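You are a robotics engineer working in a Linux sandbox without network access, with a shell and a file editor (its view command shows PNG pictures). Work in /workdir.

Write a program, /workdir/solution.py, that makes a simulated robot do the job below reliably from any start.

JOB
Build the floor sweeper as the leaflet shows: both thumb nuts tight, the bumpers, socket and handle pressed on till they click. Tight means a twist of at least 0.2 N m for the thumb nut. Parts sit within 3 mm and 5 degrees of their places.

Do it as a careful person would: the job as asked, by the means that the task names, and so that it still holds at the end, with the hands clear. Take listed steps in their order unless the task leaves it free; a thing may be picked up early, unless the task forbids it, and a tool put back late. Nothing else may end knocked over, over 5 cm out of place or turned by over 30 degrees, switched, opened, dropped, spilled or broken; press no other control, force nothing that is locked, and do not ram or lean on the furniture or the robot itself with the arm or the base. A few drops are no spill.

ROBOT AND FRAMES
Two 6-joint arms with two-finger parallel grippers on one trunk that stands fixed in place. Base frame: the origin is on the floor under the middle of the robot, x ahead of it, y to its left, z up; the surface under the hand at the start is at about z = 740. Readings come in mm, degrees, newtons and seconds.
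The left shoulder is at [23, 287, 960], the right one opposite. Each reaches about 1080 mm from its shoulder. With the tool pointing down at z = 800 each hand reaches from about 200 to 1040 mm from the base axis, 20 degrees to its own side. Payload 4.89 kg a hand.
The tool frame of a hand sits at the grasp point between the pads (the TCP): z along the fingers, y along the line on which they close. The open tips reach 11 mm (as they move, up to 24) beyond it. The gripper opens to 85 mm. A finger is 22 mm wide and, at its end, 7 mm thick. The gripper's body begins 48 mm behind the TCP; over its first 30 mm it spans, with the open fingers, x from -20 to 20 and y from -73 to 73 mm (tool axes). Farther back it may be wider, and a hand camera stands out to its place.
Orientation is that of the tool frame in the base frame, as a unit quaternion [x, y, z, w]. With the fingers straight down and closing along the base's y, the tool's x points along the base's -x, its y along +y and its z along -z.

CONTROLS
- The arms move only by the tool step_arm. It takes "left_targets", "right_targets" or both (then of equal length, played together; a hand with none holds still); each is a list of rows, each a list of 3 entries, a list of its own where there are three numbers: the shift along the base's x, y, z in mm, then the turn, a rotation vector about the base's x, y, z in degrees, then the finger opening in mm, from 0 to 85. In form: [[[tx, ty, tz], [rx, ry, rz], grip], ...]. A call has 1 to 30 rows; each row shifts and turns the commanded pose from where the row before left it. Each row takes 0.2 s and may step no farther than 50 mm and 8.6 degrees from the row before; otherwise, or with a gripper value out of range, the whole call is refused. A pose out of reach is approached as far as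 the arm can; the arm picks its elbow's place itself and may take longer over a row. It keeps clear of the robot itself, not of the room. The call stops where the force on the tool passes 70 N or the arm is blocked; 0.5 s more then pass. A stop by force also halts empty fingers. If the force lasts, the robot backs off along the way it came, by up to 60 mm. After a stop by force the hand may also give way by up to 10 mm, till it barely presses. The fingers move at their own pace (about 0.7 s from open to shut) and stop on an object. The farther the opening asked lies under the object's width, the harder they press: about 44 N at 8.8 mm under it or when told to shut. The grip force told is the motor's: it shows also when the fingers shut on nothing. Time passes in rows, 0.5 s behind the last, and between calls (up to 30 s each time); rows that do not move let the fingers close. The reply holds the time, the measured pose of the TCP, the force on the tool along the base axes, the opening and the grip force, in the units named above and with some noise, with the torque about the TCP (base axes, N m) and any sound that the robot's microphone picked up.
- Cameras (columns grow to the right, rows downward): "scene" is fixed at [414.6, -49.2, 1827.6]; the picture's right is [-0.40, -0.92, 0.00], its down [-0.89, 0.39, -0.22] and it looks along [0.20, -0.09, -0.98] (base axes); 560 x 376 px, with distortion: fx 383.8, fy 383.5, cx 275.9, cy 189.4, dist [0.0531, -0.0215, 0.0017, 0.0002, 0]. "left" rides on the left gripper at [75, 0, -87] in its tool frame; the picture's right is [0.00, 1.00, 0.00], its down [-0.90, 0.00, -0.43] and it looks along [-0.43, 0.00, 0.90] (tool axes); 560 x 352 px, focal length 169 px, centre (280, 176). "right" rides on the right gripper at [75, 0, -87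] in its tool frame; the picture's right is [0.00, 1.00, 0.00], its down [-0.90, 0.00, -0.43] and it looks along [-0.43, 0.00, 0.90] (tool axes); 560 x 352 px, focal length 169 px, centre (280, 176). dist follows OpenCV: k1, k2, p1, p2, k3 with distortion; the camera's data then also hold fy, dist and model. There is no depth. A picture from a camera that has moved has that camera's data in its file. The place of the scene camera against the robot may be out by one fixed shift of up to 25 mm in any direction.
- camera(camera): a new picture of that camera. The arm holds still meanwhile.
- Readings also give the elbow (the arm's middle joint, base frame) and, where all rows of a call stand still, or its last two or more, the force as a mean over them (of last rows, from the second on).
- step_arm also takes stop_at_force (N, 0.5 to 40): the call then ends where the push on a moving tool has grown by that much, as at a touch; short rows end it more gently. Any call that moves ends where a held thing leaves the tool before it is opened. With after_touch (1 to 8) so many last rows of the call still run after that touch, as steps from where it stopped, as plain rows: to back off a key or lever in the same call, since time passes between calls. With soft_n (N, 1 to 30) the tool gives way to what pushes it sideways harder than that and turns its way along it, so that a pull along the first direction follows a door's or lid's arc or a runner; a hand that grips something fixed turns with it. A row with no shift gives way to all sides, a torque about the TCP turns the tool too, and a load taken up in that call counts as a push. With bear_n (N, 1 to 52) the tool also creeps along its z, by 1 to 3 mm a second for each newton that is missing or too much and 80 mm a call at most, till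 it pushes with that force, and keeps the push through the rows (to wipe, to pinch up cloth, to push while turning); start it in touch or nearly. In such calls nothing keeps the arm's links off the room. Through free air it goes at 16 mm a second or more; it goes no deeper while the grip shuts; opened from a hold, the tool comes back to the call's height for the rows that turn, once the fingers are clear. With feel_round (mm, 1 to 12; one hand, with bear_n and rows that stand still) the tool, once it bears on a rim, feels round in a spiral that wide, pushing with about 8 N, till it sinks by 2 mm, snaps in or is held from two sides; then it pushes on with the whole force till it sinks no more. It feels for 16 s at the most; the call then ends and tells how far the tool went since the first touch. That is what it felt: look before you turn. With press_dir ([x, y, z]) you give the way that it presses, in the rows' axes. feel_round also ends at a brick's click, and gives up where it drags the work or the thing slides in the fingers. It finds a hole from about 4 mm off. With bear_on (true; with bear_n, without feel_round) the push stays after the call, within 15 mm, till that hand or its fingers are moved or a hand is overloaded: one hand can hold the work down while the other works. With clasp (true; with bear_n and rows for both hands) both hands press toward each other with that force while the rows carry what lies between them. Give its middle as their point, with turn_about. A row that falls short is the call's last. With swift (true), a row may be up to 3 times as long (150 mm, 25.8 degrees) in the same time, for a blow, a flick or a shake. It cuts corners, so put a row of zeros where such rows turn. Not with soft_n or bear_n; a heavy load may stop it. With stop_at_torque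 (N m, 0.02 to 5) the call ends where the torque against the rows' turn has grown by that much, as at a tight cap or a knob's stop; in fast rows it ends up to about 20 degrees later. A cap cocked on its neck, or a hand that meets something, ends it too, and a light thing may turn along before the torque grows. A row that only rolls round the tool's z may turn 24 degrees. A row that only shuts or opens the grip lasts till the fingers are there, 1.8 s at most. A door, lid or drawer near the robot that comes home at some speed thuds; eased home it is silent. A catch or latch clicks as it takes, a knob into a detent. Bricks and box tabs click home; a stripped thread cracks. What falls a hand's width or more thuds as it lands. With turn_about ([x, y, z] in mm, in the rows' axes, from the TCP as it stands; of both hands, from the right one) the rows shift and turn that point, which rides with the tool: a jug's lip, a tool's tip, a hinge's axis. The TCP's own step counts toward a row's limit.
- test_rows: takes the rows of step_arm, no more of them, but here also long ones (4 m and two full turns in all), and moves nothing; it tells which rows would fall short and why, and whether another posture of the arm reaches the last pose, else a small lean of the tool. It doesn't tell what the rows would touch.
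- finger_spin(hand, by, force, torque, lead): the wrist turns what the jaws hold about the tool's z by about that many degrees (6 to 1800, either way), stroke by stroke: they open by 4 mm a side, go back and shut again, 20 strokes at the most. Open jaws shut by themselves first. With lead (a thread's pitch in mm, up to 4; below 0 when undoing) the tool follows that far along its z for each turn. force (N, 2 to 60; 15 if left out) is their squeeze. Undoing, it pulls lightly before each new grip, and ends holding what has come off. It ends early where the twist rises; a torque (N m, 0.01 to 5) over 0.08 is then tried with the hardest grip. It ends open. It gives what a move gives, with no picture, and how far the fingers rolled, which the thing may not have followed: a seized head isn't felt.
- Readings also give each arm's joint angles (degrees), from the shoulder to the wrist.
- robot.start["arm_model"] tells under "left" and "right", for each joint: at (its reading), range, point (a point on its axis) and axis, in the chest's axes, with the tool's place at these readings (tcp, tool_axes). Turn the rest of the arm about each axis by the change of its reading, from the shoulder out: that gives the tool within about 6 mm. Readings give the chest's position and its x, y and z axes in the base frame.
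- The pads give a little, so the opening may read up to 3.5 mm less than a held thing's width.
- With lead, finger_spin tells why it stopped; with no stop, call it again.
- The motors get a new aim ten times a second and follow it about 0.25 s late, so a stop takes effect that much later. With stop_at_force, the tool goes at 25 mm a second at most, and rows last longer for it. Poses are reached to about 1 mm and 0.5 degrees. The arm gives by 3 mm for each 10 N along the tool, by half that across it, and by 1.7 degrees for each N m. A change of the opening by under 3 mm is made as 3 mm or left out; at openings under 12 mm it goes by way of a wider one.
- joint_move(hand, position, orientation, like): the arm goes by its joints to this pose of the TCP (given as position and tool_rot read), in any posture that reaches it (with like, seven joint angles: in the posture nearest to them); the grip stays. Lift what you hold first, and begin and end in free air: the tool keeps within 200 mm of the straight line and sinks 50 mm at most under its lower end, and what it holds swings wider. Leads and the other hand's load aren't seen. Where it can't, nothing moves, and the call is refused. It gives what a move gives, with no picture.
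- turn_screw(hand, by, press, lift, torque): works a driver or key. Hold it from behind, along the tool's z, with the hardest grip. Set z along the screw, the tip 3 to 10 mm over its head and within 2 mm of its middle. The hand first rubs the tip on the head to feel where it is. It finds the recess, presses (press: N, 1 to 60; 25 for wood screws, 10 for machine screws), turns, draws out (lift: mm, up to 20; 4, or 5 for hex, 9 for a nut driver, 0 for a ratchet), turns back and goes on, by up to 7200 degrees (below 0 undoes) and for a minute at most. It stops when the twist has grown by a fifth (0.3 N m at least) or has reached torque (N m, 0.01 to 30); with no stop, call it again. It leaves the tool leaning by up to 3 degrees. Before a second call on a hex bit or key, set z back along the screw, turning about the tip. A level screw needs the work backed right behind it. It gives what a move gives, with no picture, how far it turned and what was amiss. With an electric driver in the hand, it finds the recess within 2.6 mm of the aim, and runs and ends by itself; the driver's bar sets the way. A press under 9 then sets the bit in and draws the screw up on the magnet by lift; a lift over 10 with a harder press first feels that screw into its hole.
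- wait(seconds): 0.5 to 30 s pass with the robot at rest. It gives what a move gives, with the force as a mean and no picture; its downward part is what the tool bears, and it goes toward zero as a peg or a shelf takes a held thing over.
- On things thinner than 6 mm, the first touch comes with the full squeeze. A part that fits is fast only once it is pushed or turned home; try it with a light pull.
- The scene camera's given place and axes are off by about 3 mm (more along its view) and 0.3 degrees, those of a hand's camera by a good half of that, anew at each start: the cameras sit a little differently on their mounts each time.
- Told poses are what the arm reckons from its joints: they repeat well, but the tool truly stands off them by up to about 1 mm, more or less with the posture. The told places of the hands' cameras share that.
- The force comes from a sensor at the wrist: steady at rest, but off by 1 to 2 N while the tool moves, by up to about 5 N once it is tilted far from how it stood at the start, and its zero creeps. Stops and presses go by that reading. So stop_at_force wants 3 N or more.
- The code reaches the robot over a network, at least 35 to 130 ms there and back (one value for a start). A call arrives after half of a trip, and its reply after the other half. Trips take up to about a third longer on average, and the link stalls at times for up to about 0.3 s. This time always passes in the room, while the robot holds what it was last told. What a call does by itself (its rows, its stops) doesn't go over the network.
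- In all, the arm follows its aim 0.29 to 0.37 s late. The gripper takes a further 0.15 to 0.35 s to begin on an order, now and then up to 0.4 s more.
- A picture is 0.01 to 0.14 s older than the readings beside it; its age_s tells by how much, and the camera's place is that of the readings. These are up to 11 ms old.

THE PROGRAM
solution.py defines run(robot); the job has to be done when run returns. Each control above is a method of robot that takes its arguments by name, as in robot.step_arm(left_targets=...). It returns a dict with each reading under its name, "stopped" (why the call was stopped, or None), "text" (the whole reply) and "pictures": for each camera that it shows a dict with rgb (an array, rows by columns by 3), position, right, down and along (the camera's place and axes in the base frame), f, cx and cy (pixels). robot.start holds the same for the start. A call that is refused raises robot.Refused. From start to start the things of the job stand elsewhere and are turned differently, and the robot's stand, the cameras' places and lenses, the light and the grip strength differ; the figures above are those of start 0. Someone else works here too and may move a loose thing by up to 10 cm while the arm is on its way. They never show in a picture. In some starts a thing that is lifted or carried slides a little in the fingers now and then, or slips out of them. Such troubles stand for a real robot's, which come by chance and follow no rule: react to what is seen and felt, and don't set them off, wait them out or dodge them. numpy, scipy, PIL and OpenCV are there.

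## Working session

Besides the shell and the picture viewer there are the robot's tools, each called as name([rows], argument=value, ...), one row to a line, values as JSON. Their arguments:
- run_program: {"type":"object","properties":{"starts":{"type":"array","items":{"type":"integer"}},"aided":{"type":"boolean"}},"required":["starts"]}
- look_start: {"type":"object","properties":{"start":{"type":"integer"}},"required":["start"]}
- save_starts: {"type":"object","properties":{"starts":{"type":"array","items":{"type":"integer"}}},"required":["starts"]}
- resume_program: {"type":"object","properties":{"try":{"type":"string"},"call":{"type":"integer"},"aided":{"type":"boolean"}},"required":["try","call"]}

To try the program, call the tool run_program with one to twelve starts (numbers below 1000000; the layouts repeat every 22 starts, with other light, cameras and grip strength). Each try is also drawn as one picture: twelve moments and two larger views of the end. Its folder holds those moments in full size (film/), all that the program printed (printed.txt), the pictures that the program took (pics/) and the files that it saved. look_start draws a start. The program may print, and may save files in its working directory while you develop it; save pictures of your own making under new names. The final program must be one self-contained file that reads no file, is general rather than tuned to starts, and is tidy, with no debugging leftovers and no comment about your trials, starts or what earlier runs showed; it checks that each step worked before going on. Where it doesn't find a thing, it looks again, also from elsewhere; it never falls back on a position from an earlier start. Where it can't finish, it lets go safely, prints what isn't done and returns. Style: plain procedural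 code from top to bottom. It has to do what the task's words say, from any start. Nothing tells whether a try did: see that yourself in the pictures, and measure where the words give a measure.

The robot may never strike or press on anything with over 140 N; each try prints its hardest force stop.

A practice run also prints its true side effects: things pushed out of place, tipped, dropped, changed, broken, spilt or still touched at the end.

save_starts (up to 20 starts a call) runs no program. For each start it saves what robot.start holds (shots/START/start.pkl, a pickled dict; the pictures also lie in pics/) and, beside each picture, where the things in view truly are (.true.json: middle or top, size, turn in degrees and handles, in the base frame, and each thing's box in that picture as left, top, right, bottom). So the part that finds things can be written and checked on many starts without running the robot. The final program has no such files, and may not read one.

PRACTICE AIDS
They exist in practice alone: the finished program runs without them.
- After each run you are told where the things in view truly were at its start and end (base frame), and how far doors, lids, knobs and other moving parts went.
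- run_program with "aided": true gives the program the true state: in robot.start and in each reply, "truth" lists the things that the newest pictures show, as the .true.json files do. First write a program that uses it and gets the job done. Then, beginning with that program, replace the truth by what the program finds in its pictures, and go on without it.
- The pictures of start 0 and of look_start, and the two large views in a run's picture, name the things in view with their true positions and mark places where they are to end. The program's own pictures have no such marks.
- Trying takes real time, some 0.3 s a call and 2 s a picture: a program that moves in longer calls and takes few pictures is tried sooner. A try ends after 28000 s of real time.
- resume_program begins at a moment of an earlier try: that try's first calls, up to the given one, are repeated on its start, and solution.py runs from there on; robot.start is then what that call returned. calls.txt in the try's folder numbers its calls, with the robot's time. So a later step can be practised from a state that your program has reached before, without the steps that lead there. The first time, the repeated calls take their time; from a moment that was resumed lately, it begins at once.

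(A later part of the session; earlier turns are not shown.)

```bash
cd /workdir && cat src/80_building.py src/90_job.py
```

```text
# ---------------------------------------------------------------- putting a part in its seat

LYING = turn(Y * 90)
SEATS = {"roller": [pose((0, 0, 19.3), LYING)],
         "wheel": [pose((x, y, 19.3), LYING) for x in (-84, 84) for y in (-40, 40)],
         "comb": [pose((0, y, 25)) for y in (-25, 25)],
         "pan": [pose((0, y, 7)) for y in (-50.3, 50.3)],
         "cover": [pose((0, 0, WALL_TOP))],
         "nut": [pose((x, 0, 50.1)) for x in (-STUD_X, STUD_X)],
         "bumper": [pose((x, PIN_Y, 17)) for x in (-PIN_X, PIN_X)],
         "socket": [pose((0, 0, 40))],
         "handle": [pose((0, 0, 40))]}


def base_of(kind):
    """The pose of the part that takes a part of this kind."""
    return things("cover" if kind in ("socket", "handle") else "chassis")[0]["pose"]


def free_seat(thing):
    """The nearest seat for a part that is still free."""
    kind, base = thing["kind"], base_of(thing["kind"])
    free = [seat for seat in SEATS[kind]
            if all(apart(base @ seat, built["pose"])[0] > 20 for built in things(kind, "built"))]
    return min(free, key=lambda seat: apart(base @ seat, thing["pose"])[0])


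def lies_in(thing, seat):
    """Whether a part lies in a seat, ready to be fastened if it is of that kind."""
    kind = thing["kind"]
    goal = base_of(kind) @ seat
    off = thing["pose"][:3, 3] - goal[:3, 3]
    lean = angle(thing["pose"][:3, 2], goal[:3, 2])
    lean = min(lean, 180 - lean) if kind in REVERSIBLE else lean
    if kind in FASTENED:
        return np.hypot(*off[:2]) < 4 and off[2] < FITS[kind][0] - 4 and lean < 15
    return np.linalg.norm(off) < 2.5 and lean < 4 and thing["tries"] % 2 == 0


def fetch(hand, thing, seat):
    """Gets a part into a hand that can seat it; gives that hand, the part's pose on its base and the height to let go."""
    base = base_of(thing["kind"])
    if hand is None:
        hand = pick_up(thing, base @ seat)
    else:
        park(other(hand))
        over_bare_bench(hand)
        check_hold(hand, snap(hand))
    for _ in range(3):
        arm = ARMS[hand]
        cost, place, rise = plan_placing(hand, thing, arm["hold"], arm["width"], base @ seat)
        log("placing", hand, cost, rise)
        if cost < np.inf:
            return hand, inverse(base) @ place, rise
        hand = hand_over(hand, base @ seat)
    raise RuntimeError(f"the {thing['kind']} can't be held in a way that suits its seat")


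def over_seat(hand, seat, height=0):
    """The tool pose in which the held part is that high over its seat."""
    arm = ARMS[hand]
    return shifted(base_of(arm["held"]["kind"]) @ seat @ inverse(arm["hold"]), Z * height)


def height_over(hand, seat):
    thing = ARMS[hand]["held"]
    return thing["pose"][2, 3] - (base_of(thing["kind"]) @ seat)[2, 3]


def bring_over(hand, seat):
    """Carries a part to a little above its seat, by way of a look straight down at that seat."""
    kind = ARMS[hand]["held"]["kind"]
    height = FITS[kind][0] + 35
    park(other(hand))
    goal = over_seat(hand, seat, height)
    aside = shifted(goal, Z * 15 - goal[:3, 0] * [1, 1, 0] * (120 if kind == "cover" else 45))
    if clearance(hand, aside[None], ARMS[hand]["gap"], laden=True)[0] > 12 and travel(hand, aside):
        views = [snap(hand)]
    else:
        views = look_at(hand, apply(sweeper()["pose"], sweeper()["shape"]["skin"][:60]))
    for view in views:
        check_hold(hand, view)
    if not follow_sweeper(views):
        refind_sweeper(hand)
    require(travel(hand, over_seat(hand, seat, height - 10)), f"no way leads to the seat of the {kind}")


def way_in(kind, seat, rise):
    """The poses by which a part enters its seat. A comb, whose slots have no lead at their ends, goes in slanting."""
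    if kind != "comb":
        return [shifted(seat, Z * (FITS[kind][0] + 3)), shifted(seat, Z * (rise or -1.5))]
    slanting = [seat @ pose(at, turn(Y * 3.5)) for at in ((-1.5, 0, 22), (-1.5, 0, 10.5), (2.5, 0, 10.5))]
    return slanting + [seat @ pose((1.5, 0, min(rise, 8)))]


def lower_in(hand, seat, rise):
    """Lowers a held part into its seat, feeling for the way in, and lets go of it there."""
    kind = ARMS[hand]["held"]["kind"]
    entry = FITS[kind][0]
    enough = entry - 4.5 if kind in FASTENED else min(rise + 3, 10)
    feel(hand, over_seat(hand, seat, entry + 6), 5)
    for attempt in range(5):
        view = snap(hand)
        check_hold(hand, view, thorough=False)
        follow_sweeper([view])
        aside = turn(Z * 137 * attempt) @ X * 0.8 * np.sqrt(attempt)
        first, *rest = (shifted(over_seat(hand, stage), aside) for stage in way_in(kind, seat, rise))
        settle(hand, first)
        for stage in rest:
            if not feel(hand, stage, 6, 3) and ARMS[hand]["tool"][2, 3] > stage[2, 3] + 2:
                break
        log("lowered", kind, attempt, offset_of(inverse(base_of(kind)) @ ARMS[hand]["held"]["pose"], seat), rise, ARMS[hand]["force"])
        if kind in FASTENED and height_over(hand, seat) > enough:
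            bear_down(hand, 8, feel_round=3)
            log("felt round", height_over(hand, seat))
        if height_over(hand, seat) <= enough or (kind in FASTENED and ROBOT["clicked"]):
            let_go(hand, 8 if kind in FASTENED else 5)
            glide(hand, [backed(ARMS[hand]["aim"], 45 if kind == "handle" else 35)])
            return
        lift(hand, max(3, entry + 6 - height_over(hand, seat)))
    raise RuntimeError(f"the {kind} does not go into its seat")


# ---------------------------------------------------------------- checking and fastening

TIGHT = 0.3
PITCH = 1.0


def top_of(thing):
    return np.append(middle_of(thing)[:2], apply(thing["pose"], thing["shape"]["corners"])[:, 2].max())


def upright_tools(hand, spot, leans):
    """Tool poses whose shut tips touch a spot from above, the handiest first."""
    yaws = heading(sweeper()["pose"][:3, 0]) + np.arange(0, 360, 30)
    tools = np.array([pose(spot + Z * 11 * abs(np.sin(np.radians(lean))), turn(Z * yaw) @ turn(Y * lean) @ DOWN)
                      for yaw in yaws for lean in leans]) @ pose(-Z * tip_of(0))
    costs = 3 * pose_cost(hand, tools) + np.abs(roll_of(hand, tools) - roll_of(hand, ARMS[hand]["tool"][None])) / 200
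    return tools[np.argsort(costs + np.tile(np.abs(leans), len(yaws)) / 10)[:np.sum(costs < np.inf)]]


def touch(hand, thing, spot, sweep=()):
    """Sets the shut fingers on a spot on a part, clear of the other hand's sweep; gives how much too high it lies."""
    tools = upright_tools(hand, spot, range(-45, 46, 15))
    for there in sweep:
        tools = tools[room_between(hand, tools, 0, there, 45) > 10] if len(tools) else tools
    free = (tool for tool in tools if clearance(hand, tool[None], 0, [thing], fine=True)[0] > 0.4)
    for tool in itertools.islice(free, 3):
        if travel(hand, shifted(tool, Z * 18), 0):
            if ARMS[hand]["gap"] > 1:
                set_fingers(hand, 0)
            feel(hand, shifted(tool, -Z * 6), 4, 2.5)
            log("touch", thing["kind"], ARMS[hand]["tool"][2, 3] - tool[2, 3], tool[:3, 2])
            return ARMS[hand]["tool"][2, 3] - tool[2, 3]
    raise RuntimeError(f"no way leads to the top of the {thing['kind']}")


def check_seated(hand, thing):
    """Feels whether a part is down in its place; a comb at both ends, since it can lie aslant."""
    for along in (-45, 45) if thing["kind"] == "comb" else [0]:
        proud = touch(hand, thing, top_of(thing) + along * thing["pose"][:3, 0])
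        lift(hand, 22)
        require(abs(proud) < 2.2, f"the {thing['kind']} does not sit in its place")


def share_work(hand, spot):
    """The hand that is to work at a spot, if possible this one, and where the other one can hold the cover down."""
    cover = sweeper()["pose"]
    end = -55 * np.sign(apply(inverse(cover), spot)[0])
    rests = apply(cover, [(end, y, COVER_TOP) for y in (-45, 45)])
    for worker in (hand, other(hand)):
        aside = (spot[1] - rests[:, 1]) * ARMS[worker]["side"]
        if aside.max() > 0:
            break
    park(other(worker))
    return worker, rests[np.argmax(aside + np.linalg.norm(rests - spot, axis=1))]


def hold_down(hand, rest, sweep=()):
    require(abs(touch(hand, sweeper(), rest, sweep)) < 4, "the cover does not lie where it should")
    bear_down(hand, 25, bear_on=True)


def spin(hand, degrees):
    """Turns a nut stroke by stroke; tells whether it met the twist of a tight one."""
    reply = take_readings(ROBOT["link"].finger_spin(hand=hand, by=degrees, torque=TIGHT, lead=PITCH * float(np.sign(degrees))))
    ARMS[hand].update(grip=ARMS[hand]["gap"], aim=ARMS[hand]["tool"])
    return "torque asked" in reply["text"]


def tighten(hand, thing):
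    """Screws a nut down its stud while the other hand keeps the sweeper from turning along."""
    hand, rest = share_work(hand, top_of(thing))
    tools = upright_tools(hand, top_of(thing) - Z * 9, [0])
    tool = next((tool for tool in tools[:4] if travel(hand, shifted(tool, Z * 25), 42)), None)
    require(tool is not None, "no way leads to the nut")
    hold_down(other(hand), rest, [tool @ pose(rotation=turn(Z * yaw)) for yaw in range(0, 360, 20)])
    follow_sweeper([snap(hand)])
    tool = pose([*top_of(thing)[:2], tool[2, 3]], tool[:3, :3])
    require(feel(hand, tool, 6), "the fingers met something on the way to the nut")
    settle(hand, tool)
    set_fingers(hand, 0)
    require(abs(ARMS[hand]["gap"] - 26) < 3, "the fingers did not shut on the nut")
    bear_down(hand, 5)
    for _ in range(5):
        tight = spin(hand, 1080)
        if tight:
            break
        glide(hand, [tool])
    for each in (hand, other(hand)):
        lift(each, 30)
    require(tight, "the nut does not get tight")
    check_seated(hand, thing)


def press_home(hand, thing):
    """Presses on a part, harder and harder, till it clicks. The ears overhang, so a bumper needs both hands."""
    both = thing["kind"] == "bumper"
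    if both:
        hand, rest = share_work(hand, top_of(thing))
    proud = touch(hand, thing, top_of(thing))
    require(-3 < proud < FITS[thing["kind"]][0] - 3, f"the {thing['kind']} does not stand in its seat")
    home = ARMS[hand]["tool"][2, 3] - proud
    if both:
        hold_down(other(hand), rest)
    for force in (15, 28, 40, 52):
        bear_down(hand, force)
        if ROBOT["clicked"]:
            break
    proud = ARMS[hand]["tool"][2, 3] - home
    log("pressed", thing["kind"], force, proud, ROBOT["clicked"])
    for each in (hand, other(hand))[:1 + both]:
        lift(each, 45)
    require(abs(proud) < (3 if ROBOT["clicked"] else 1.5), f"the {thing['kind']} does not click home")


# ---------------------------------------------------------------- the job

def add_part(kind):
    """Builds in one part, or goes on with one that is in the fingers or already in its seat."""
    hand = next((hand for hand in HANDS if ARMS[hand]["held"]), None)
    thing = ARMS[hand]["held"] if hand else locate(kind)
    seat = free_seat(thing)
    if hand or not lies_in(thing, seat):
        hand, seat, rise = fetch(hand, thing, seat)
        bring_over(hand, seat)
        lower_in(hand, seat, rise)
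    else:
        hand = nearest_hand(middle_of(thing))
        thing["tries"] += 1
    thing.update(pose=base_of(kind) @ seat, state="built")
    try:
        (tighten if kind == "nut" else press_home if kind in FASTENED else check_seated)(hand, thing)
    except BaseException:
        thing["state"] = "loose"
        raise


def withdraw():
    """Takes both hands out of whatever they were at."""
    for hand in HANDS * 2:
        arm = ARMS[hand]
        if not arm["held"] and arm["gap"] > arm["grip"] + 2:
            set_fingers(hand, arm["gap"] + 8)
        if clearance(hand, arm["tool"][None], arm["gap"], laden=True)[0] < 8:
            feel(hand, shifted(arm["aim"], Z * 30) if arm["held"] else backed(arm["aim"], 40), 15)


def clear_hands():
    """Lays down what is still held and takes the hands away."""
    withdraw()
    for hand in sorted(HANDS, key=lambda hand: bool(ARMS[hand]["held"])):
        if ARMS[hand]["held"]:
            put_down(hand)
        park(hand)


def persevere(name, action, tries):
    """Does something, and tries again after a setback; tells whether it worked."""
    for attempt in range(tries):
        try:
            if attempt:
                withdraw()
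            action()
            return True
        except (RuntimeError, ValueError, IndexError, ROBOT["link"].Refused) as trouble:
            print(f"{name}: {trouble}")
            log("TROUBLE", name, trouble if type(trouble) is RuntimeError else _tb.format_exc())
    return False


def run(robot):
    connect(robot)
    left = [kind for kind, seats in SEATS.items() for _ in seats]
    if persevere("looking round", lambda: calibrate(take_stock()), 3):
        _state("stock")
        while left and persevere(left[0], functools.partial(add_part, left[0]), 8):
            _state(left[0])
            ROBOT["clicked"] = False
            del left[0]
    persevere("clearing the hands", clear_hands, 3)
    print(f"Not built in: {', '.join(left)}." if left else "The sweeper is built.")
```

```bash
cd /workdir && cat src/00_head.py src/10_solids.py src/15_parts.py src/20_vision.py
```

```text
"""Builds the floor sweeper in the order of its leaflet.

Lengths are in mm and angles in degrees. A pose is a 4 x 4 matrix in the base frame.
Every part has a solid model. The models are fitted to the pictures of the hand cameras,
on the bench and again in the fingers, and the same models keep the hands clear of things.
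"""
import functools
import itertools

import cv2
import numpy as np
from scipy import ndimage
from scipy.spatial import ConvexHull
from scipy.spatial.transform import Rotation

HANDS = ("left", "right")
X, Y, Z = np.eye(3)
RANDOM = np.random.default_rng(1)


# ---------------------------------------------------------------- poses

def unit(v):
    return v / (np.linalg.norm(v, axis=-1, keepdims=True) + 1e-12)


def turn(vector):
    return cv2.Rodrigues(np.radians(np.asarray(vector, float)))[0]


def turn_of(rotation):
    return Rotation.from_matrix(rotation).as_rotvec(degrees=True)


def turn_onto(a, b):
    """The smallest rotation that takes direction a to direction b."""
    axis = np.cross(a, b)
    if np.linalg.norm(axis) < 1e-6:
        axis = np.cross(a, X if abs(a[0]) < 0.9 else Y)
    return turn(unit(axis) * angle(a, b))


def angle(a, b):
    return float(np.degrees(np.arccos(np.clip(unit(a) @ unit(b), -1, 1))))


def pose(place=(0, 0, 0), rotation=None):
    result = np.eye(4)
    result[:3, 3] = place
    if rotation is not None:
        result[:3, :3] = rotation
    return result


def inverse(p):
    return pose(-p[:3, :3].T @ p[:3, 3], p[:3, :3].T)


def apply(p, points):
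    return np.asarray(points, float) @ p[:3, :3].T + p[:3, 3]


def shifted(p, by):
    return pose(p[:3, 3] + by, p[:3, :3])


def apart(a, b):
    """Distance and angle between two poses."""
    cosine = (np.sum(a[:3, :3] * b[:3, :3]) - 1) / 2
    return float(np.linalg.norm(a[:3, 3] - b[:3, 3])), float(np.degrees(np.arccos(np.clip(cosine, -1, 1))))


def heading(v):
    return float(np.degrees(np.arctan2(v[1], v[0])))


def levelled(p, height):
    return pose([*p[:2, 3], height], turn(Z * heading(p[:3, 0])))


# ---------------------------------------------------------------- solid models

BENCH, DARK, WHITE, GREY, YELLOW, BLUE, RED, GREEN, BRISTLE, STEEL, HIDDEN = range(11)
NOTHING = -1


def box(xs, ys, zs, paint):
    return np.array(list(itertools.product(xs, ys, zs)), float), paint


def lathe(profile, paint, at=(0, 0), sides=24):
    """A convex solid turned about z, from (radius, height) pairs."""
    around = (np.arange(sides) + 0.5) * 2 * np.pi / sides
    grow = 2 / (1 + np.cos(np.pi / sides))
    return np.array([[at[0] + grow * r * np.cos(a), at[1] + grow * r * np.sin(a), z]
                     for r, z in profile for a in around]), paint


def model(solids, spacing=2.0, least=1):
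    """The face planes of convex solids, with sample points along their edges and on their skin."""
    planes, first, edges, facets = [], [], [], []
    for corners, paint in solids:
        hull = ConvexHull(corners)
        first.append(len(planes))
        planes.extend(np.unique(hull.equations.round(5), axis=0))
        facets.extend((corners[three], plane[:3], paint) for three, plane in zip(hull.simplices, hull.equations))
        for i, j in np.argwhere(hull.neighbors > np.arange(len(hull.simplices))[:, None]):
            one, two = hull.equations[i, :3], hull.equations[hull.neighbors[i, j], :3]
            if one @ two < 0.9999:
                a, b = corners[np.delete(hull.simplices[i], j)]
                count = max(least, round(np.linalg.norm(b - a) / spacing))
                edges.extend([a + (b - a) * (k + 0.5) / count, unit(b - a), one, two] for k in range(count))
    edges, corners = np.array(edges).reshape(-1, 4, 3), np.vstack([c for c, _ in solids])
    middle = (corners.min(axis=0) + corners.max(axis=0)) / 2
    shape = {"solids": solids, "planes": np.array(planes), "first": np.array(first), "corners": corners,
             "paint": np.array([paint for _, paint in solids]), "middle": middle,
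             "half": corners.max(axis=0) - middle, "radius": np.linalg.norm(corners - middle, axis=1).max(),
             "point": edges[:, 0], "tangent": edges[:, 1], "one": edges[:, 2], "two": edges[:, 3]}
    triangles, normals, colours = (np.array(column) for column in zip(*facets))
    area = np.linalg.norm(np.cross(triangles[:, 1] - triangles[:, 0], triangles[:, 2] - triangles[:, 0]), axis=1)
    chosen = RANDOM.choice(len(area), 1500, p=area / area.sum())
    skin = np.einsum("nk,nkj->nj", RANDOM.dirichlet([1, 1, 1], len(chosen)), triangles[chosen])
    outside = np.flatnonzero(distance_to(shape, skin + 0.03 * normals[chosen]) > 0)[:400]
    shape.update(skin=skin[outside], skin_normal=normals[chosen[outside]], skin_paint=colours[chosen[outside]],
                 hull=np.vstack([edges[np.sum(edges[:, 2] * edges[:, 3], axis=1) < 0.9, 0], skin[outside]]))
    return shape


def cast(shape, eye, rays):
    """Depth, paint and surface normal where rays from one eye first meet a model."""
    normals, first = shape["planes"][:, :3].astype(np.float32), shape["first"]
    slope = normals @ rays.T.astype(np.float32)
    slope[np.abs(slope) < 1e-7] = 1e-7
    depth = -(normals @ eye + shape["planes"][:, 3]).astype(np.float32)[:, None] / slope
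    enter, leave = np.where(slope < 0, depth, -np.inf), np.where(slope > 0, depth, np.inf)
    best, face, paint = np.full(len(rays), 1e6), np.zeros(len(rays), int), np.full(len(rays), NOTHING)
    for begin, end, colour in zip(first, np.append(first[1:], len(normals)), shape["paint"]):
        near = enter[begin:end].max(axis=0)
        hit = np.flatnonzero((near < leave[begin:end].min(axis=0)) & (near > 0) & (near < best))
        best[hit], paint[hit] = near[hit], colour
        face[hit] = begin + enter[begin:end, hit].argmax(axis=0)
    return best, paint, np.where(paint[:, None] == NOTHING, 0, normals[face])


def distance_to(shape, points):
    """A lower bound of the distance from each point to a model, below zero inside it."""
    height = shape["planes"][:, :3].astype(np.float32) @ points.T.astype(np.float32)
    height += shape["planes"][:, 3:].astype(np.float32)
    return np.min([solid.max(axis=0) for solid in np.split(height, shape["first"][1:])], axis=0)


# ---------------------------------------------------------------- the parts

STUD_X, STUD_TOP, WALL_TOP = 85.6, 57.0, 26.6
PIN_X, PIN_Y, PIN_TOP, EAR_TOP = 116.0, -64.0, 21.0, 9.0
COVER_TOP, BOSS_TOP = 16.0, 35.0
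HANDLE_LENGTH, BOARD_TOP = 209.0, 8.0


def chassis_solids():
    """The chassis: x along the roller, the ears toward -y, z from the bench."""
    solids, wall = [], (5, WALL_TOP)
    for s in (-1, 1):
        inner, outer = (s * 65.9, s * 74.1), (s * 93.7, s * 99)
        solids += [box((-99, 99), (s * 71, s * 75), wall, GREY),
                   box((-66, 66), (s * 27.3, s * 71), (5, 7), GREY),
                   box((-66, 66), (s * 27.3, s * 29.5), (5, 12.8), GREY),
                   box((s * 74.1, s * 93.7), (-17, 17), wall, GREY),
                   box((s * 99, s * 124), (-74.8, -53.5), (5, EAR_TOP), GREY),
                   box(outer, (-71, 71), (5, 17), GREY),
                   box(outer, (-36.2, 36.2), wall, GREY),
                   box(inner, (-22.3, 22.3), (5, 16.5), GREY),
                   lathe([(2.9, WALL_TOP), (2.9, STUD_TOP - 1), (2.1, STUD_TOP)], STEEL, (s * STUD_X, 0), 10),
                   lathe([(2.5, EAR_TOP), (2.5, PIN_TOP)], STEEL, (s * PIN_X, PIN_Y), 10)]
        for t in (-1, 1):
            solids += [box(outer, (t * 43.8, t * 71), wall, GREY),
                       box(inner, (t * 43.8, t * 71), wall, GREY),
                       box(inner, (t * 27.8, t * 36.2), wall, GREY),
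                       box(inner, (t * 27.8, t * 71), (5, 17), GREY),
                       box(inner, (t * 4.1, t * 22.3), wall, GREY)]
    return solids


def pan_solids():
    solids = [box((-61.5, 61.5), (-16, 16), (0, 2), BLUE), box((-15.7, 15.7), (-3, 3), (2, 32), BLUE)]
    levels = ((61.5, 16.0, 0), (63.7, 18.2, 20))
    for s in (-1, 1):
        solids.append((np.array([[t * x, s * (y - inset), z] for x, y, z in levels
                                 for t in (-1, 1) for inset in (0, 2.2)]), BLUE))
        solids.append((np.array([[s * (x - inset), t * y, z] for x, y, z in levels
                                 for t in (-1, 1) for inset in (0, 2.2)]), BLUE))
    return solids


def rack_solids():
    """The board that holds the combs and the handle: x from the first comb toward the second."""
    solids = [box((-84, 201), (-90, 90), (0, 8), BENCH), lathe([(10.5, 8), (10.5, 30)], BENCH, (166, -66), 12)]
    forks = [(-60, y) for y in (-70, 70)] + [(x, y) for x in (107, 167) for y in (-17, 6, 44, 67)]
    solids += [box((x + s * 2, x + s * 5), (y - 10, y + 10), (8, 18), BENCH)
               for x in (0, 47) for y in (-47, 47) for s in (-1, 1)]
    return solids + [box((x - 7, x + 7), (y - 2.5, y + 2.5), (8, 33), BENCH) for x, y in forks]


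SHAPES = {
    "chassis": model(chassis_solids(), 3.0),
    "roller": model([lathe([(18.3, -59), (18.3, 59)], BRISTLE), lathe([(18.2, -63), (18.2, 63)], HIDDEN)]
                    + [lathe([(2.6, s * 63), (2.6, s * 73)], GREY, sides=10) for s in (-1, 1)], 2.5, 2),
    "wheel": model([lathe([(17, -6.2), (19, -4.3), (19, 4.3), (17, 6.2)], DARK),
                    lathe([(13.4, -6.3), (13.4, 6.3)], WHITE), lathe([(6.5, -8.4), (6.5, 8.4)], WHITE, sides=12),
                    lathe([(2.75, -14.7), (2.75, 14.7)], STEEL, sides=10)]),
    "comb": model([box((-71.3, 71.3), (-1.5, 1.5), (-3, 13), YELLOW), box((-62, 62), (-1.5, 1.5), (-13, -3), HIDDEN)]
                  + [box((s * 62, s * 71.3), (-1.5, 1.5), (-13, -3), YELLOW) for s in (-1, 1)], 3.0, 5),
    "pan": model(pan_solids()),
    "cover": model([box((-98.6, 98.6), (-74.6, 74.6), (0, COVER_TOP), RED),
                    lathe([(15.7, 1), (15.7, BOSS_TOP)], RED), lathe([(9.6, 1), (9.6, BOSS_TOP + 0.1)], STEEL)]
                   + [lathe([(4, 1), (4, COVER_TOP + 0.1)], STEEL, (s * STUD_X, 0), 12) for s in (-1, 1)], 2.5),
    "nut": model([lathe([(13.4, -3.5), (13.4, 7.5)], DARK), lathe([(8, -7.5), (8, 0)], DARK),
                  lathe([(2.9, -7.6), (2.9, 7.6)], STEEL, sides=12)]),
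    "bumper": model([lathe([(13.6, -7), (13.6, 7)], WHITE), lathe([(3.1, -7.1), (3.1, 7.1)], STEEL, sides=12)]),
    "socket": model([lathe([(12.1, -5), (12.1, 23)], GREEN), lathe([(6.9, -23), (7.9, -21.5), (7.9, 0)], GREEN),
                     lathe([(8, 0), (8, 23.1)], STEEL)]),
    "handle": model([lathe([(9.8, 131), (10.8, 133), (10.8, 204), (7.8, HANDLE_LENGTH)], DARK),
                     lathe([(7, 0), (8, 1.5), (8, 140)], STEEL)]),
    "rack": model(rack_solids(), 4.0),
    "leaflet": model([(np.array([[x + back, y, z] for x, z in ((0, 0), (127, 285)) for back in (0, 3)
                                 for y in (-210, 210)]), WHITE),
                      (np.array([[x, y, z] for x, z in ((3, 0), (190, 0), (115, 250)) for y in (-150, 150)]), HIDDEN),
                      box((3, 190), (-210, 210), (0, 1), HIDDEN)], 8.0),
    "strip": model([box((-125, 125), (-23.5, 23.5), (0, 8), BENCH), lathe([(11, 8), (11, 20)], BENCH, sides=12)]
                   + [lathe([(2.2, 8), (2.2, 17)], BENCH, (x, 0), 8) for x in (-104, -52, 52, 104)], 3.0),
}
ROUND = ("roller", "wheel", "nut", "bumper", "socket", "handle")
COUNTS = {"chassis": 1, "cover": 1, "pan": 2, "comb": 2, "handle": 1, "roller": 1, "socket": 1,
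          "wheel": 4, "nut": 2, "bumper": 2}


def tip_of(gap):
    """How far the finger tips reach beyond the TCP: the fingers swing on links."""
    return float(np.sqrt(57.5 ** 2 - (gap / 2 - 5.5) ** 2) - 33.2)


@functools.cache
def fingers_model(gap):
    """The pads, links and palm in the tool frame."""
    half, tip = gap / 2, tip_of(gap)
    solids = [box((-20, 20), (-36, 36), (-70, -52), HIDDEN), box((-34, 34), (-36, 36), (-90, -66), HIDDEN)]
    sections = ((11, [(half, tip), (half + 7.5, tip), (half, tip - 38), (half + 7.5, tip - 38)]),
                (8, [(half + 5, tip - 6), (half + 11, tip - 8), (half + 14, tip - 40), (half + 5, tip - 40)]),
                (19.5, [(half + 1, tip - 46), (half + 6, tip - 41), (half + 13, tip - 43), (half + 15, tip - 49),
                        (21, -66), (6, -66)]),
                (14, [(half + 8, tip - 43), (half + 29, tip - 47), (half + 33, tip - 55), (half / 2 + 50, -68),
                      (21, -68)]))
    for s, (wide, corners) in itertools.product((-1, 1), sections):
        solids.append((np.array([[x, s * y, z] for x in (-wide, wide) for y, z in corners]), HIDDEN))
    return model(solids)


# ---------------------------------------------------------------- pictures

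WOOD = np.array([1.19, 1.0, 0.725])
MOUNT = {}
CAST = {}


def wood_colour(rgb):
    top = cv2.GaussianBlur(rgb[:rgb.shape[0] // 2 + 15], (0, 0), 1.5)
    hue, saturation, value = cv2.split(cv2.cvtColor(top, cv2.COLOR_RGB2HSV))
    wood = (hue > 11) & (hue < 27) & (saturation > 65) & (saturation < 160) & (value > 60)
    return np.median(top[wood], axis=0) if wood.sum() > 500 else WOOD * 120


def soft(value, width):
    return np.clip(0.5 + value / (2 * width), 0, 1)


def paints(image):
    """How much each pixel of a picture, balanced against the wood, looks like each paint."""
    red, green, blue = cv2.split(cv2.GaussianBlur(image, (0, 0), 0.6))
    total = red + green + blue
    light = total / WOOD.sum()
    a, b = (red - green) / (total + 0.15), ((red + green) / 2 - blue) / (total + 0.15)
    warm = 0.55 * a + 0.83 * b
    out = np.zeros(image.shape[:2] + (STEEL,), np.float32)
    out[..., RED] = soft(a - 0.8 * b - 0.035, 0.02) * soft(a - 0.07, 0.02) * soft(light - 0.1, 0.03)
    out[..., GREEN] = soft(-a - 0.01, 0.02) * soft(b - 0.045, 0.02) * soft(light - 0.12, 0.04)
    out[..., BLUE] = soft(-warm - 0.125, 0.03) * soft(light - 0.1, 0.03)
    out[..., YELLOW] = soft(b + 0.1 * np.clip(light, 0.6, 1.3) - 0.295, 0.03) * np.clip(1 - out.sum(axis=2), 0, 1)
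    plain = np.clip(1 - out.sum(axis=2), 0, 1)
    brown = soft(warm - 0.075, 0.025) * soft(light - 0.11, 0.04)
    out[..., BENCH] = plain * brown
    out[..., DARK] = plain * (1 - brown) * soft(0.75 - light, 0.15)
    out[..., WHITE] = plain * (1 - brown) * soft(light - 0.75, 0.15)
    out[..., GREY] = plain * (1 - brown) * soft(light - 0.25, 0.1)
    out[..., BRISTLE] = soft(0.42 - cv2.morphologyEx(light, cv2.MORPH_OPEN, np.ones((5, 5))), 0.12)
    return out


def make_view(picture, hand, tool, gap):
    rgb = picture["rgb"]
    wood = wood_colour(rgb)
    tint = CAST.setdefault(hand, wood / wood[1] / WOOD)
    image = (rgb / (tint * wood[1])).astype(np.float32)
    axes = np.array([picture["right"], picture["down"], picture["along"]], float).T
    return {"hand": hand, "tool": tool, "gap": gap, "image": image, "paint": paints(image),
            "told": pose(picture["position"], Rotation.from_matrix(axes).as_matrix()),
            "f": picture["f"], "centre": np.array([picture["cx"], picture["cy"]]) - 0.5}


def eye_of(view):
    return view["told"] @ MOUNT[view["hand"]]


def to_pixels(view, points):
    """Pixels of points that are given in the camera's frame."""
    return points[..., :2] / np.maximum(points[..., 2:], 1.0) * view["f"] + view["centre"]


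def project(view, points):
    return to_pixels(view, apply(inverse(eye_of(view)), points))


def to_rays(view, pixels):
    """Rays of unit depth in the camera's frame."""
    flat = (pixels - view["centre"]) / view["f"]
    return np.concatenate([flat, np.ones(flat.shape[:-1] + (1,))], axis=-1)


def sample(image, pixels, border=cv2.BORDER_REPLICATE):
    pixels = pixels.astype(np.float32)
    return cv2.remap(image, pixels[..., 0], pixels[..., 1], cv2.INTER_LINEAR, borderMode=border)


def outline_mask(view, bodies, margin=0):
    """The pixels that these (model, pose) bodies cover."""
    mask = np.zeros(view["image"].shape[:2], np.uint8)
    for shape, place in bodies:
        local = inverse(eye_of(view)) @ place
        for corners, _ in shape["solids"]:
            points = apply(local, corners)
            if points[:, 2].min() > 1:
                pixels = np.round(np.clip(to_pixels(view, points), -3000, 3000) * 8).astype(np.int32)
                cv2.fillConvexPoly(mask, cv2.convexHull(pixels), 1, shift=3)
    return cv2.dilate(mask, np.ones((2 * margin + 1,) * 2, np.uint8)) > 0


def open_pixels(view):
    """1 where the hand's own fingers leave the view free."""
    if "open" not in view:
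        free = ~outline_mask(view, [(fingers_model(round(view["gap"])), view["tool"])], 2)
        free[:2], free[-2:], free[:, :2], free[:, -2:] = False, False, False, False
        view["open"] = free.astype(np.float32)
    return view["open"]


# ---------------------------------------------------------------- fitting models to pictures

def visible_edges(view, shape, place, others):
    """The edge samples of a model that show in a view, the paints on their two sides, and which stand alone."""
    local = inverse(eye_of(view)) @ place
    back = inverse(local)
    sight = back[:3, 3] - shape["point"]
    one, two = np.sum(sight * shape["one"], axis=1), np.sum(sight * shape["two"], axis=1)
    crease = (one > 0) & (two > 0) & (np.sum(shape["one"] * shape["two"], axis=1) < 0.5)
    points = apply(local, shape["point"])
    pixels = to_pixels(view, points)
    free = sample(open_pixels(view), pixels[None], cv2.BORDER_CONSTANT)[0] > 0.99
    along = to_pixels(view, points + shape["tangent"] @ local[:3, :3].T) - pixels
    broad = np.linalg.norm(along, axis=1) * points[:, 2] / view["f"] > 0.35
    index = np.flatnonzero(((one * two < 0) | crease) & free & broad & (points[:, 2] > 20))
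    if not len(index):
        return index, None, None
    normal = unit(along[index, ::-1] * [1, -1])
    rays = to_rays(view, pixels[index, None] + normal[:, None] * np.array([-2.2, -0.3, 0.3, 2.2])[:, None])
    rays = rays.reshape(-1, 3)
    depth, paint, facing = cast(shape, back[:3, 3], rays @ back[:3, :3].T)
    own = np.ones(len(rays), bool)
    for other, where in others:
        seen_from = inverse(where) @ eye_of(view)
        ways = rays @ seen_from[:3, :3].T
        miss = np.linalg.norm(np.cross(unit(ways), other["middle"] - seen_from[:3, 3]), axis=1)
        near = np.flatnonzero(miss < other["radius"])
        if len(near):
            far, colour, _ = cast(other, seen_from[:3, 3], ways[near])
            nearer = far < depth[near]
            near = near[nearer]
            depth[near], paint[near], facing[near], own[near] = far[nearer], colour[nearer], 0, False
    depth, paint, own = depth.reshape(-1, 4), paint.reshape(-1, 4), own.reshape(-1, 4)
    bend = np.linalg.norm(np.diff(facing.reshape(-1, 4, 3), axis=1), axis=2)
    border = np.diff(paint, axis=1) != 0
    lone = np.all((border | (bend > 1.05)) == [False, True, False], axis=1)
    tinted = np.all(border == [False, True, False], axis=1) & np.isin(paint, (YELLOW, BLUE, RED, GREEN)).any(axis=1)
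    in_front = depth[:, 1:3].min(axis=1) > 0.96 * points[index, 2] - 1
    keep = (lone & in_front | tinted) & own[:, 1:3].any(axis=1) & (paint != HIDDEN).all(axis=1)
    return index[keep], paint[keep, 1:3], lone[keep]


def find_edges(view, shape, place, others, reach):
    """Searches across each expected edge for the real one; gives model points, normals, pixels and weights."""
    index, sides, lone = visible_edges(view, shape, place, others)
    if not len(index):
        return np.zeros((0, 3)), np.zeros((0, 2)), np.zeros((0, 2)), np.zeros(0)
    points = shape["point"][index]
    pixels = project(view, apply(place, points))
    along = unit(project(view, apply(place, points + shape["tangent"][index])) - pixels)
    normal = along[:, ::-1] * [1, -1]
    offsets = np.arange(-2 * np.ceil(reach) - 4, 2 * np.ceil(reach) + 5) / 2
    line = pixels[:, None] + normal[:, None] * offsets[:, None]
    colour = sum(sample(view["image"], line + along[:, None] * k) for k in (-1, 0, 1)) / 3
    inward = np.where(np.isin(sides[:, 0], shape["paint"]), -2.0, 2.0)[:, None]
    shading = unit(sample(view["image"], (pixels + normal * inward)[:, None])) * ~lone[:, None, None]
    colour = colour - shading * np.sum(colour * shading, axis=2, keepdims=True)
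    slope = np.linalg.norm(ndimage.gaussian_filter1d(colour, 1.2, axis=1, order=1), axis=2) * 2
    looks = np.dstack([sample(view["paint"][..., k:k + 3], line) for k in range(0, STEEL, 3)])
    rows = np.arange(len(index))
    agree = np.ones((len(index), len(offsets) - 8))
    for side, part in ((0, slice(0, -8)), (1, slice(8, None))):
        here, there = sides[:, side], sides[:, 1 - side]
        alike = looks[rows, part, np.clip(here, 0, BRISTLE)]
        unlike = 1 - 0.6 * looks[rows, part, np.clip(there, 0, BRISTLE)] * (there != STEEL)[:, None]
        agree *= np.where((here == NOTHING)[:, None], unlike, np.where((here == STEEL)[:, None], 0.6, 0.1 + 0.9 * alike))
    middle = slope[:, 4:-4]
    peak = (middle >= slope[:, 3:-5]) & (middle > slope[:, 5:-3])
    score = peak * agree * middle ** 2 / (middle ** 2 + 0.06 ** 2)
    best = np.argmax(score * np.sqrt(middle) * np.exp(-0.5 * (offsets[4:-4] / reach) ** 2), axis=1)
    low, top, high = (slope[rows, best + k] for k in (3, 4, 5))
    fine = np.clip(0.25 * (high - low) / np.maximum(2 * top - low - high, 1e-6), -0.25, 0.25)
    return points, normal, pixels + normal * (offsets[best + 4] + fine)[:, None], score[rows, best]


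def edge_rows(view, place, edges, pivot):
    """Edge errors in pixels, and how they change with the body's pose and with the camera's mount."""
    points, normal, found, _ = edges
    eye = eye_of(view)
    world = apply(place, points)
    local = apply(inverse(eye), world)
    error = np.sum((found - to_pixels(view, local)) * normal, axis=1)
    pull = np.column_stack([normal, -np.sum(normal * local[:, :2], axis=1) / local[:, 2]]) * view["f"] / local[:, 2:]
    in_world = pull @ eye[:3, :3].T
    by_body = np.hstack([in_world, np.radians(np.cross(world - pivot[:3, 3], in_world))])
    by_mount = -np.hstack([pull, np.radians(np.cross(local, pull))])
    return error, by_body, by_mount


def nudged(place, step):
    return pose(place[:3, 3] + step[:3], turn(step[3:]) @ place[:3, :3])


def offset_of(place, origin):
    return np.concatenate([place[:3, 3] - origin[:3, 3], turn_of(place[:3, :3] @ origin[:3, :3].T)])


def fit_edges(views, shape, guess, leeway, others=(), reaches=(5, 3, 2, 1.5), pivot=None):
    """Refines a pose. Leeway is how far the guess may be off along and about the axes of the pivot.

    Gives the pose and the share of the expected edges that were found in place, each axis counting alike.
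    """
    origin = pose(apply(guess, shape["middle"])) if pivot is None else pivot
    axes = np.kron(np.eye(2), origin[:3, :3])
    stiffness = axes @ np.diag(1 / np.asarray(leeway, float) ** 2) @ axes.T
    pivot, place, share = origin, guess, 0.0
    for reach in reaches:
        edges = [find_edges(view, shape, place, others, reach) for view in views]
        trust = np.concatenate([found[3] for found in edges] + [[]])
        if len(trust) < 8:
            return place, 0.0
        for _ in range(4):
            rows = [edge_rows(view, place, found, pivot) for view, found in zip(views, edges)]
            error, slope = np.concatenate([r[0] for r in rows]), np.vstack([r[1] for r in rows])
            weight = trust / (1 + (error / (0.4 * reach)) ** 2) ** 1.5
            pivot = nudged(pivot, np.linalg.solve(slope.T @ (slope * weight[:, None]) + stiffness,
                                                  slope.T @ (weight * error) - stiffness @ offset_of(pivot, origin)))
            place = pivot @ inverse(origin) @ guess
        facing = unit(slope[:, :3] @ place[:3, :3]) ** 2
        vote = facing @ (1 / (facing.sum(axis=0) + 8))
        share = float(vote @ (np.minimum(1, 4 * trust) * np.exp(-0.5 * (error / 0.8) ** 2)) / max(vote.sum(), 1.2))
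    return place, share


def fit_mounts(views, shape, guess, leeway, others=(), reaches=(5, 3, 2, 1.5, 1.5)):
    """Fits a body and, with it, how the hand cameras really sit on their mounts."""
    stiffness = np.diag(1 / np.concatenate([leeway, [2, 2, 4, 0.15, 0.15, 0.15] * 2]) ** 2)
    place = guess
    for reach in reaches:
        edges = [find_edges(view, shape, place, others, reach) for view in views]
        for _ in range(4):
            state = np.concatenate([offset_of(place, guess)] + [offset_of(MOUNT[hand], np.eye(4)) for hand in HANDS])
            matrix, vector = stiffness.copy(), -stiffness @ state
            for view, found in zip(views, edges):
                error, by_body, by_mount = edge_rows(view, place, found, place)
                slope = np.hstack([by_body] + [by_mount * (hand == view["hand"]) for hand in HANDS])
                weight = 0.2 * found[3] / (1 + (error / (0.5 * reach)) ** 2) ** 1.5
                matrix += slope.T @ (slope * weight[:, None])
                vector += slope.T @ (weight * error)
            step = np.linalg.solve(matrix, vector).reshape(3, 6)
            place = nudged(place, step[0])
            for hand, change in zip(HANDS, step[1:]):
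                MOUNT[hand] = MOUNT[hand] @ pose(change[:3], turn(change[3:]))
    return place


def paint_table(view, others):
    """For each pixel and paint: 1 where it shows, -1 where it doesn't, little where a known thing explains it."""
    table = np.zeros(view["image"].shape[:2] + (HIDDEN + 1,), np.float32)
    table[..., :STEEL] = 2 * view["paint"] - 1
    for shape, place in others:
        own = set(shape["paint"]) - {BENCH, STEEL, HIDDEN}
        if HIDDEN in shape["paint"] and YELLOW not in own:
            table[outline_mask(view, [(shape, place)], 1)] = 0
        elif own:
            own |= {DARK, WHITE, BRISTLE} if GREY in own else {DARK, BRISTLE} if own & {DARK, BRISTLE} else {BRISTLE}
            covered = outline_mask(view, [(shape, place)], 1)
            table[covered] = np.minimum(table[covered], [0.15 if paint in own else 1 for paint in range(HIDDEN + 1)])
    return table * open_pixels(view)[..., None]


def paint_score(views, tables, shape, places, count):
    """For each pose, how much of the model's visible skin lies on pixels of its own paint."""
    score, seen = np.zeros(len(places)), np.full(len(places), 1e-6)
    for view, table in zip(views, tables):
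        local = (inverse(eye_of(view)) @ places).astype(np.float32)
        points = local[:, :3, :3] @ shape["skin"][:count].T.astype(np.float32) + local[:, :3, 3:]
        normals = local[:, :3, :3] @ shape["skin_normal"][:count].T.astype(np.float32)
        facing = np.maximum(0, -np.sum(points * normals, axis=1) / np.linalg.norm(points, axis=1))
        scale = view["f"] / np.maximum(points[:, 2], 1)
        column = np.clip(points[:, 0] * scale + view["centre"][0] + 0.5, 0, table.shape[1] - 1).astype(int)
        row = np.clip(points[:, 1] * scale + view["centre"][1] + 0.5, 0, table.shape[0] - 1).astype(int)
        value = table[row, column, shape["skin_paint"][:count]]
        score += np.sum(facing * value, axis=1)
        seen += np.sum(facing * (value != 0), axis=1)
    return score, score / seen


def stands_out(views, tables, shape, place):
    """How far the model's paints end where its outline ends."""
    spill, own = [], [paint for paint in range(STEEL) if np.mean(shape["skin_paint"] == paint) > 0.1]
    for view, table in zip(views, tables):
        inside = outline_mask(view, [(shape, place)], 2)
        ring = (cv2.dilate(inside.astype(np.uint8), np.ones((5, 5), np.uint8)) > 0) & ~inside
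        spill.extend(table[ring][:, own].max(axis=1) > 0.3)
    return max(0.1, 1 - 2 * np.mean(spill)) if spill else 0.0


def jostled(places, pivots, spread):
    """Poses moved at random along and about the axes of their pivots."""
    noise = RANDOM.normal(size=(len(places), 6)) * spread
    moves = np.tile(np.eye(4), (len(places), 1, 1))
    moves[:, :3, 3], moves[:, :3, :3] = noise[:, :3], Rotation.from_rotvec(noise[:, 3:], degrees=True).as_matrix()
    return pivots @ moves @ np.linalg.inv(pivots) @ places


def fit_and_rate(views, tables, shape, guess, leeway, others, reaches=(4, 2.5, 1.5), pivot=None):
    """A pose refined by the edges, and its merit by edges and paints."""
    place, share = fit_edges(views, shape, guess, leeway, others, reaches, pivot)
    return place, share * (0.5 + 0.5 * paint_score(views, tables, shape, place[None], 400)[1][0])


def search_pose(views, tables, shape, places, leeway, others, pivot=None, tries=5):
    """Climbs from the best of many guesses, first by paint and then by edges; gives a pose and its merit."""
    places = places[np.argsort(-paint_score(views, tables, shape, places, 100)[0])]
    best = (places[0], 0.0)
    for _ in range(tries):
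        place = places[0]
        differs = np.linalg.norm(places[:, :3, 2] - place[:3, 2], axis=1) > 0.4
        differs |= np.linalg.norm(places[:, :3, 3] - place[:3, 3], axis=1) > 6
        if shape["radius"] > 60:
            differs |= places[:, :3, 0] @ place[:3, 0] < 0.9
        for scale in (1, 0.7, 0.5, 0.35, 0.2, 0.12):
            centre = pose(apply(place, shape["middle"])) if pivot is None else pivot
            near = jostled(np.tile(place, (50, 1, 1)), centre, np.multiply(leeway, scale))
            near[0] = place
            place = near[np.argmax(paint_score(views, tables, shape, near, 400)[0])]
        place, merit = fit_and_rate(views, tables, shape, place, leeway, others, pivot=pivot)
        if merit > best[1]:
            best = (place, merit)
        places = places[differs]
        if not len(places):
            break
    return best
```

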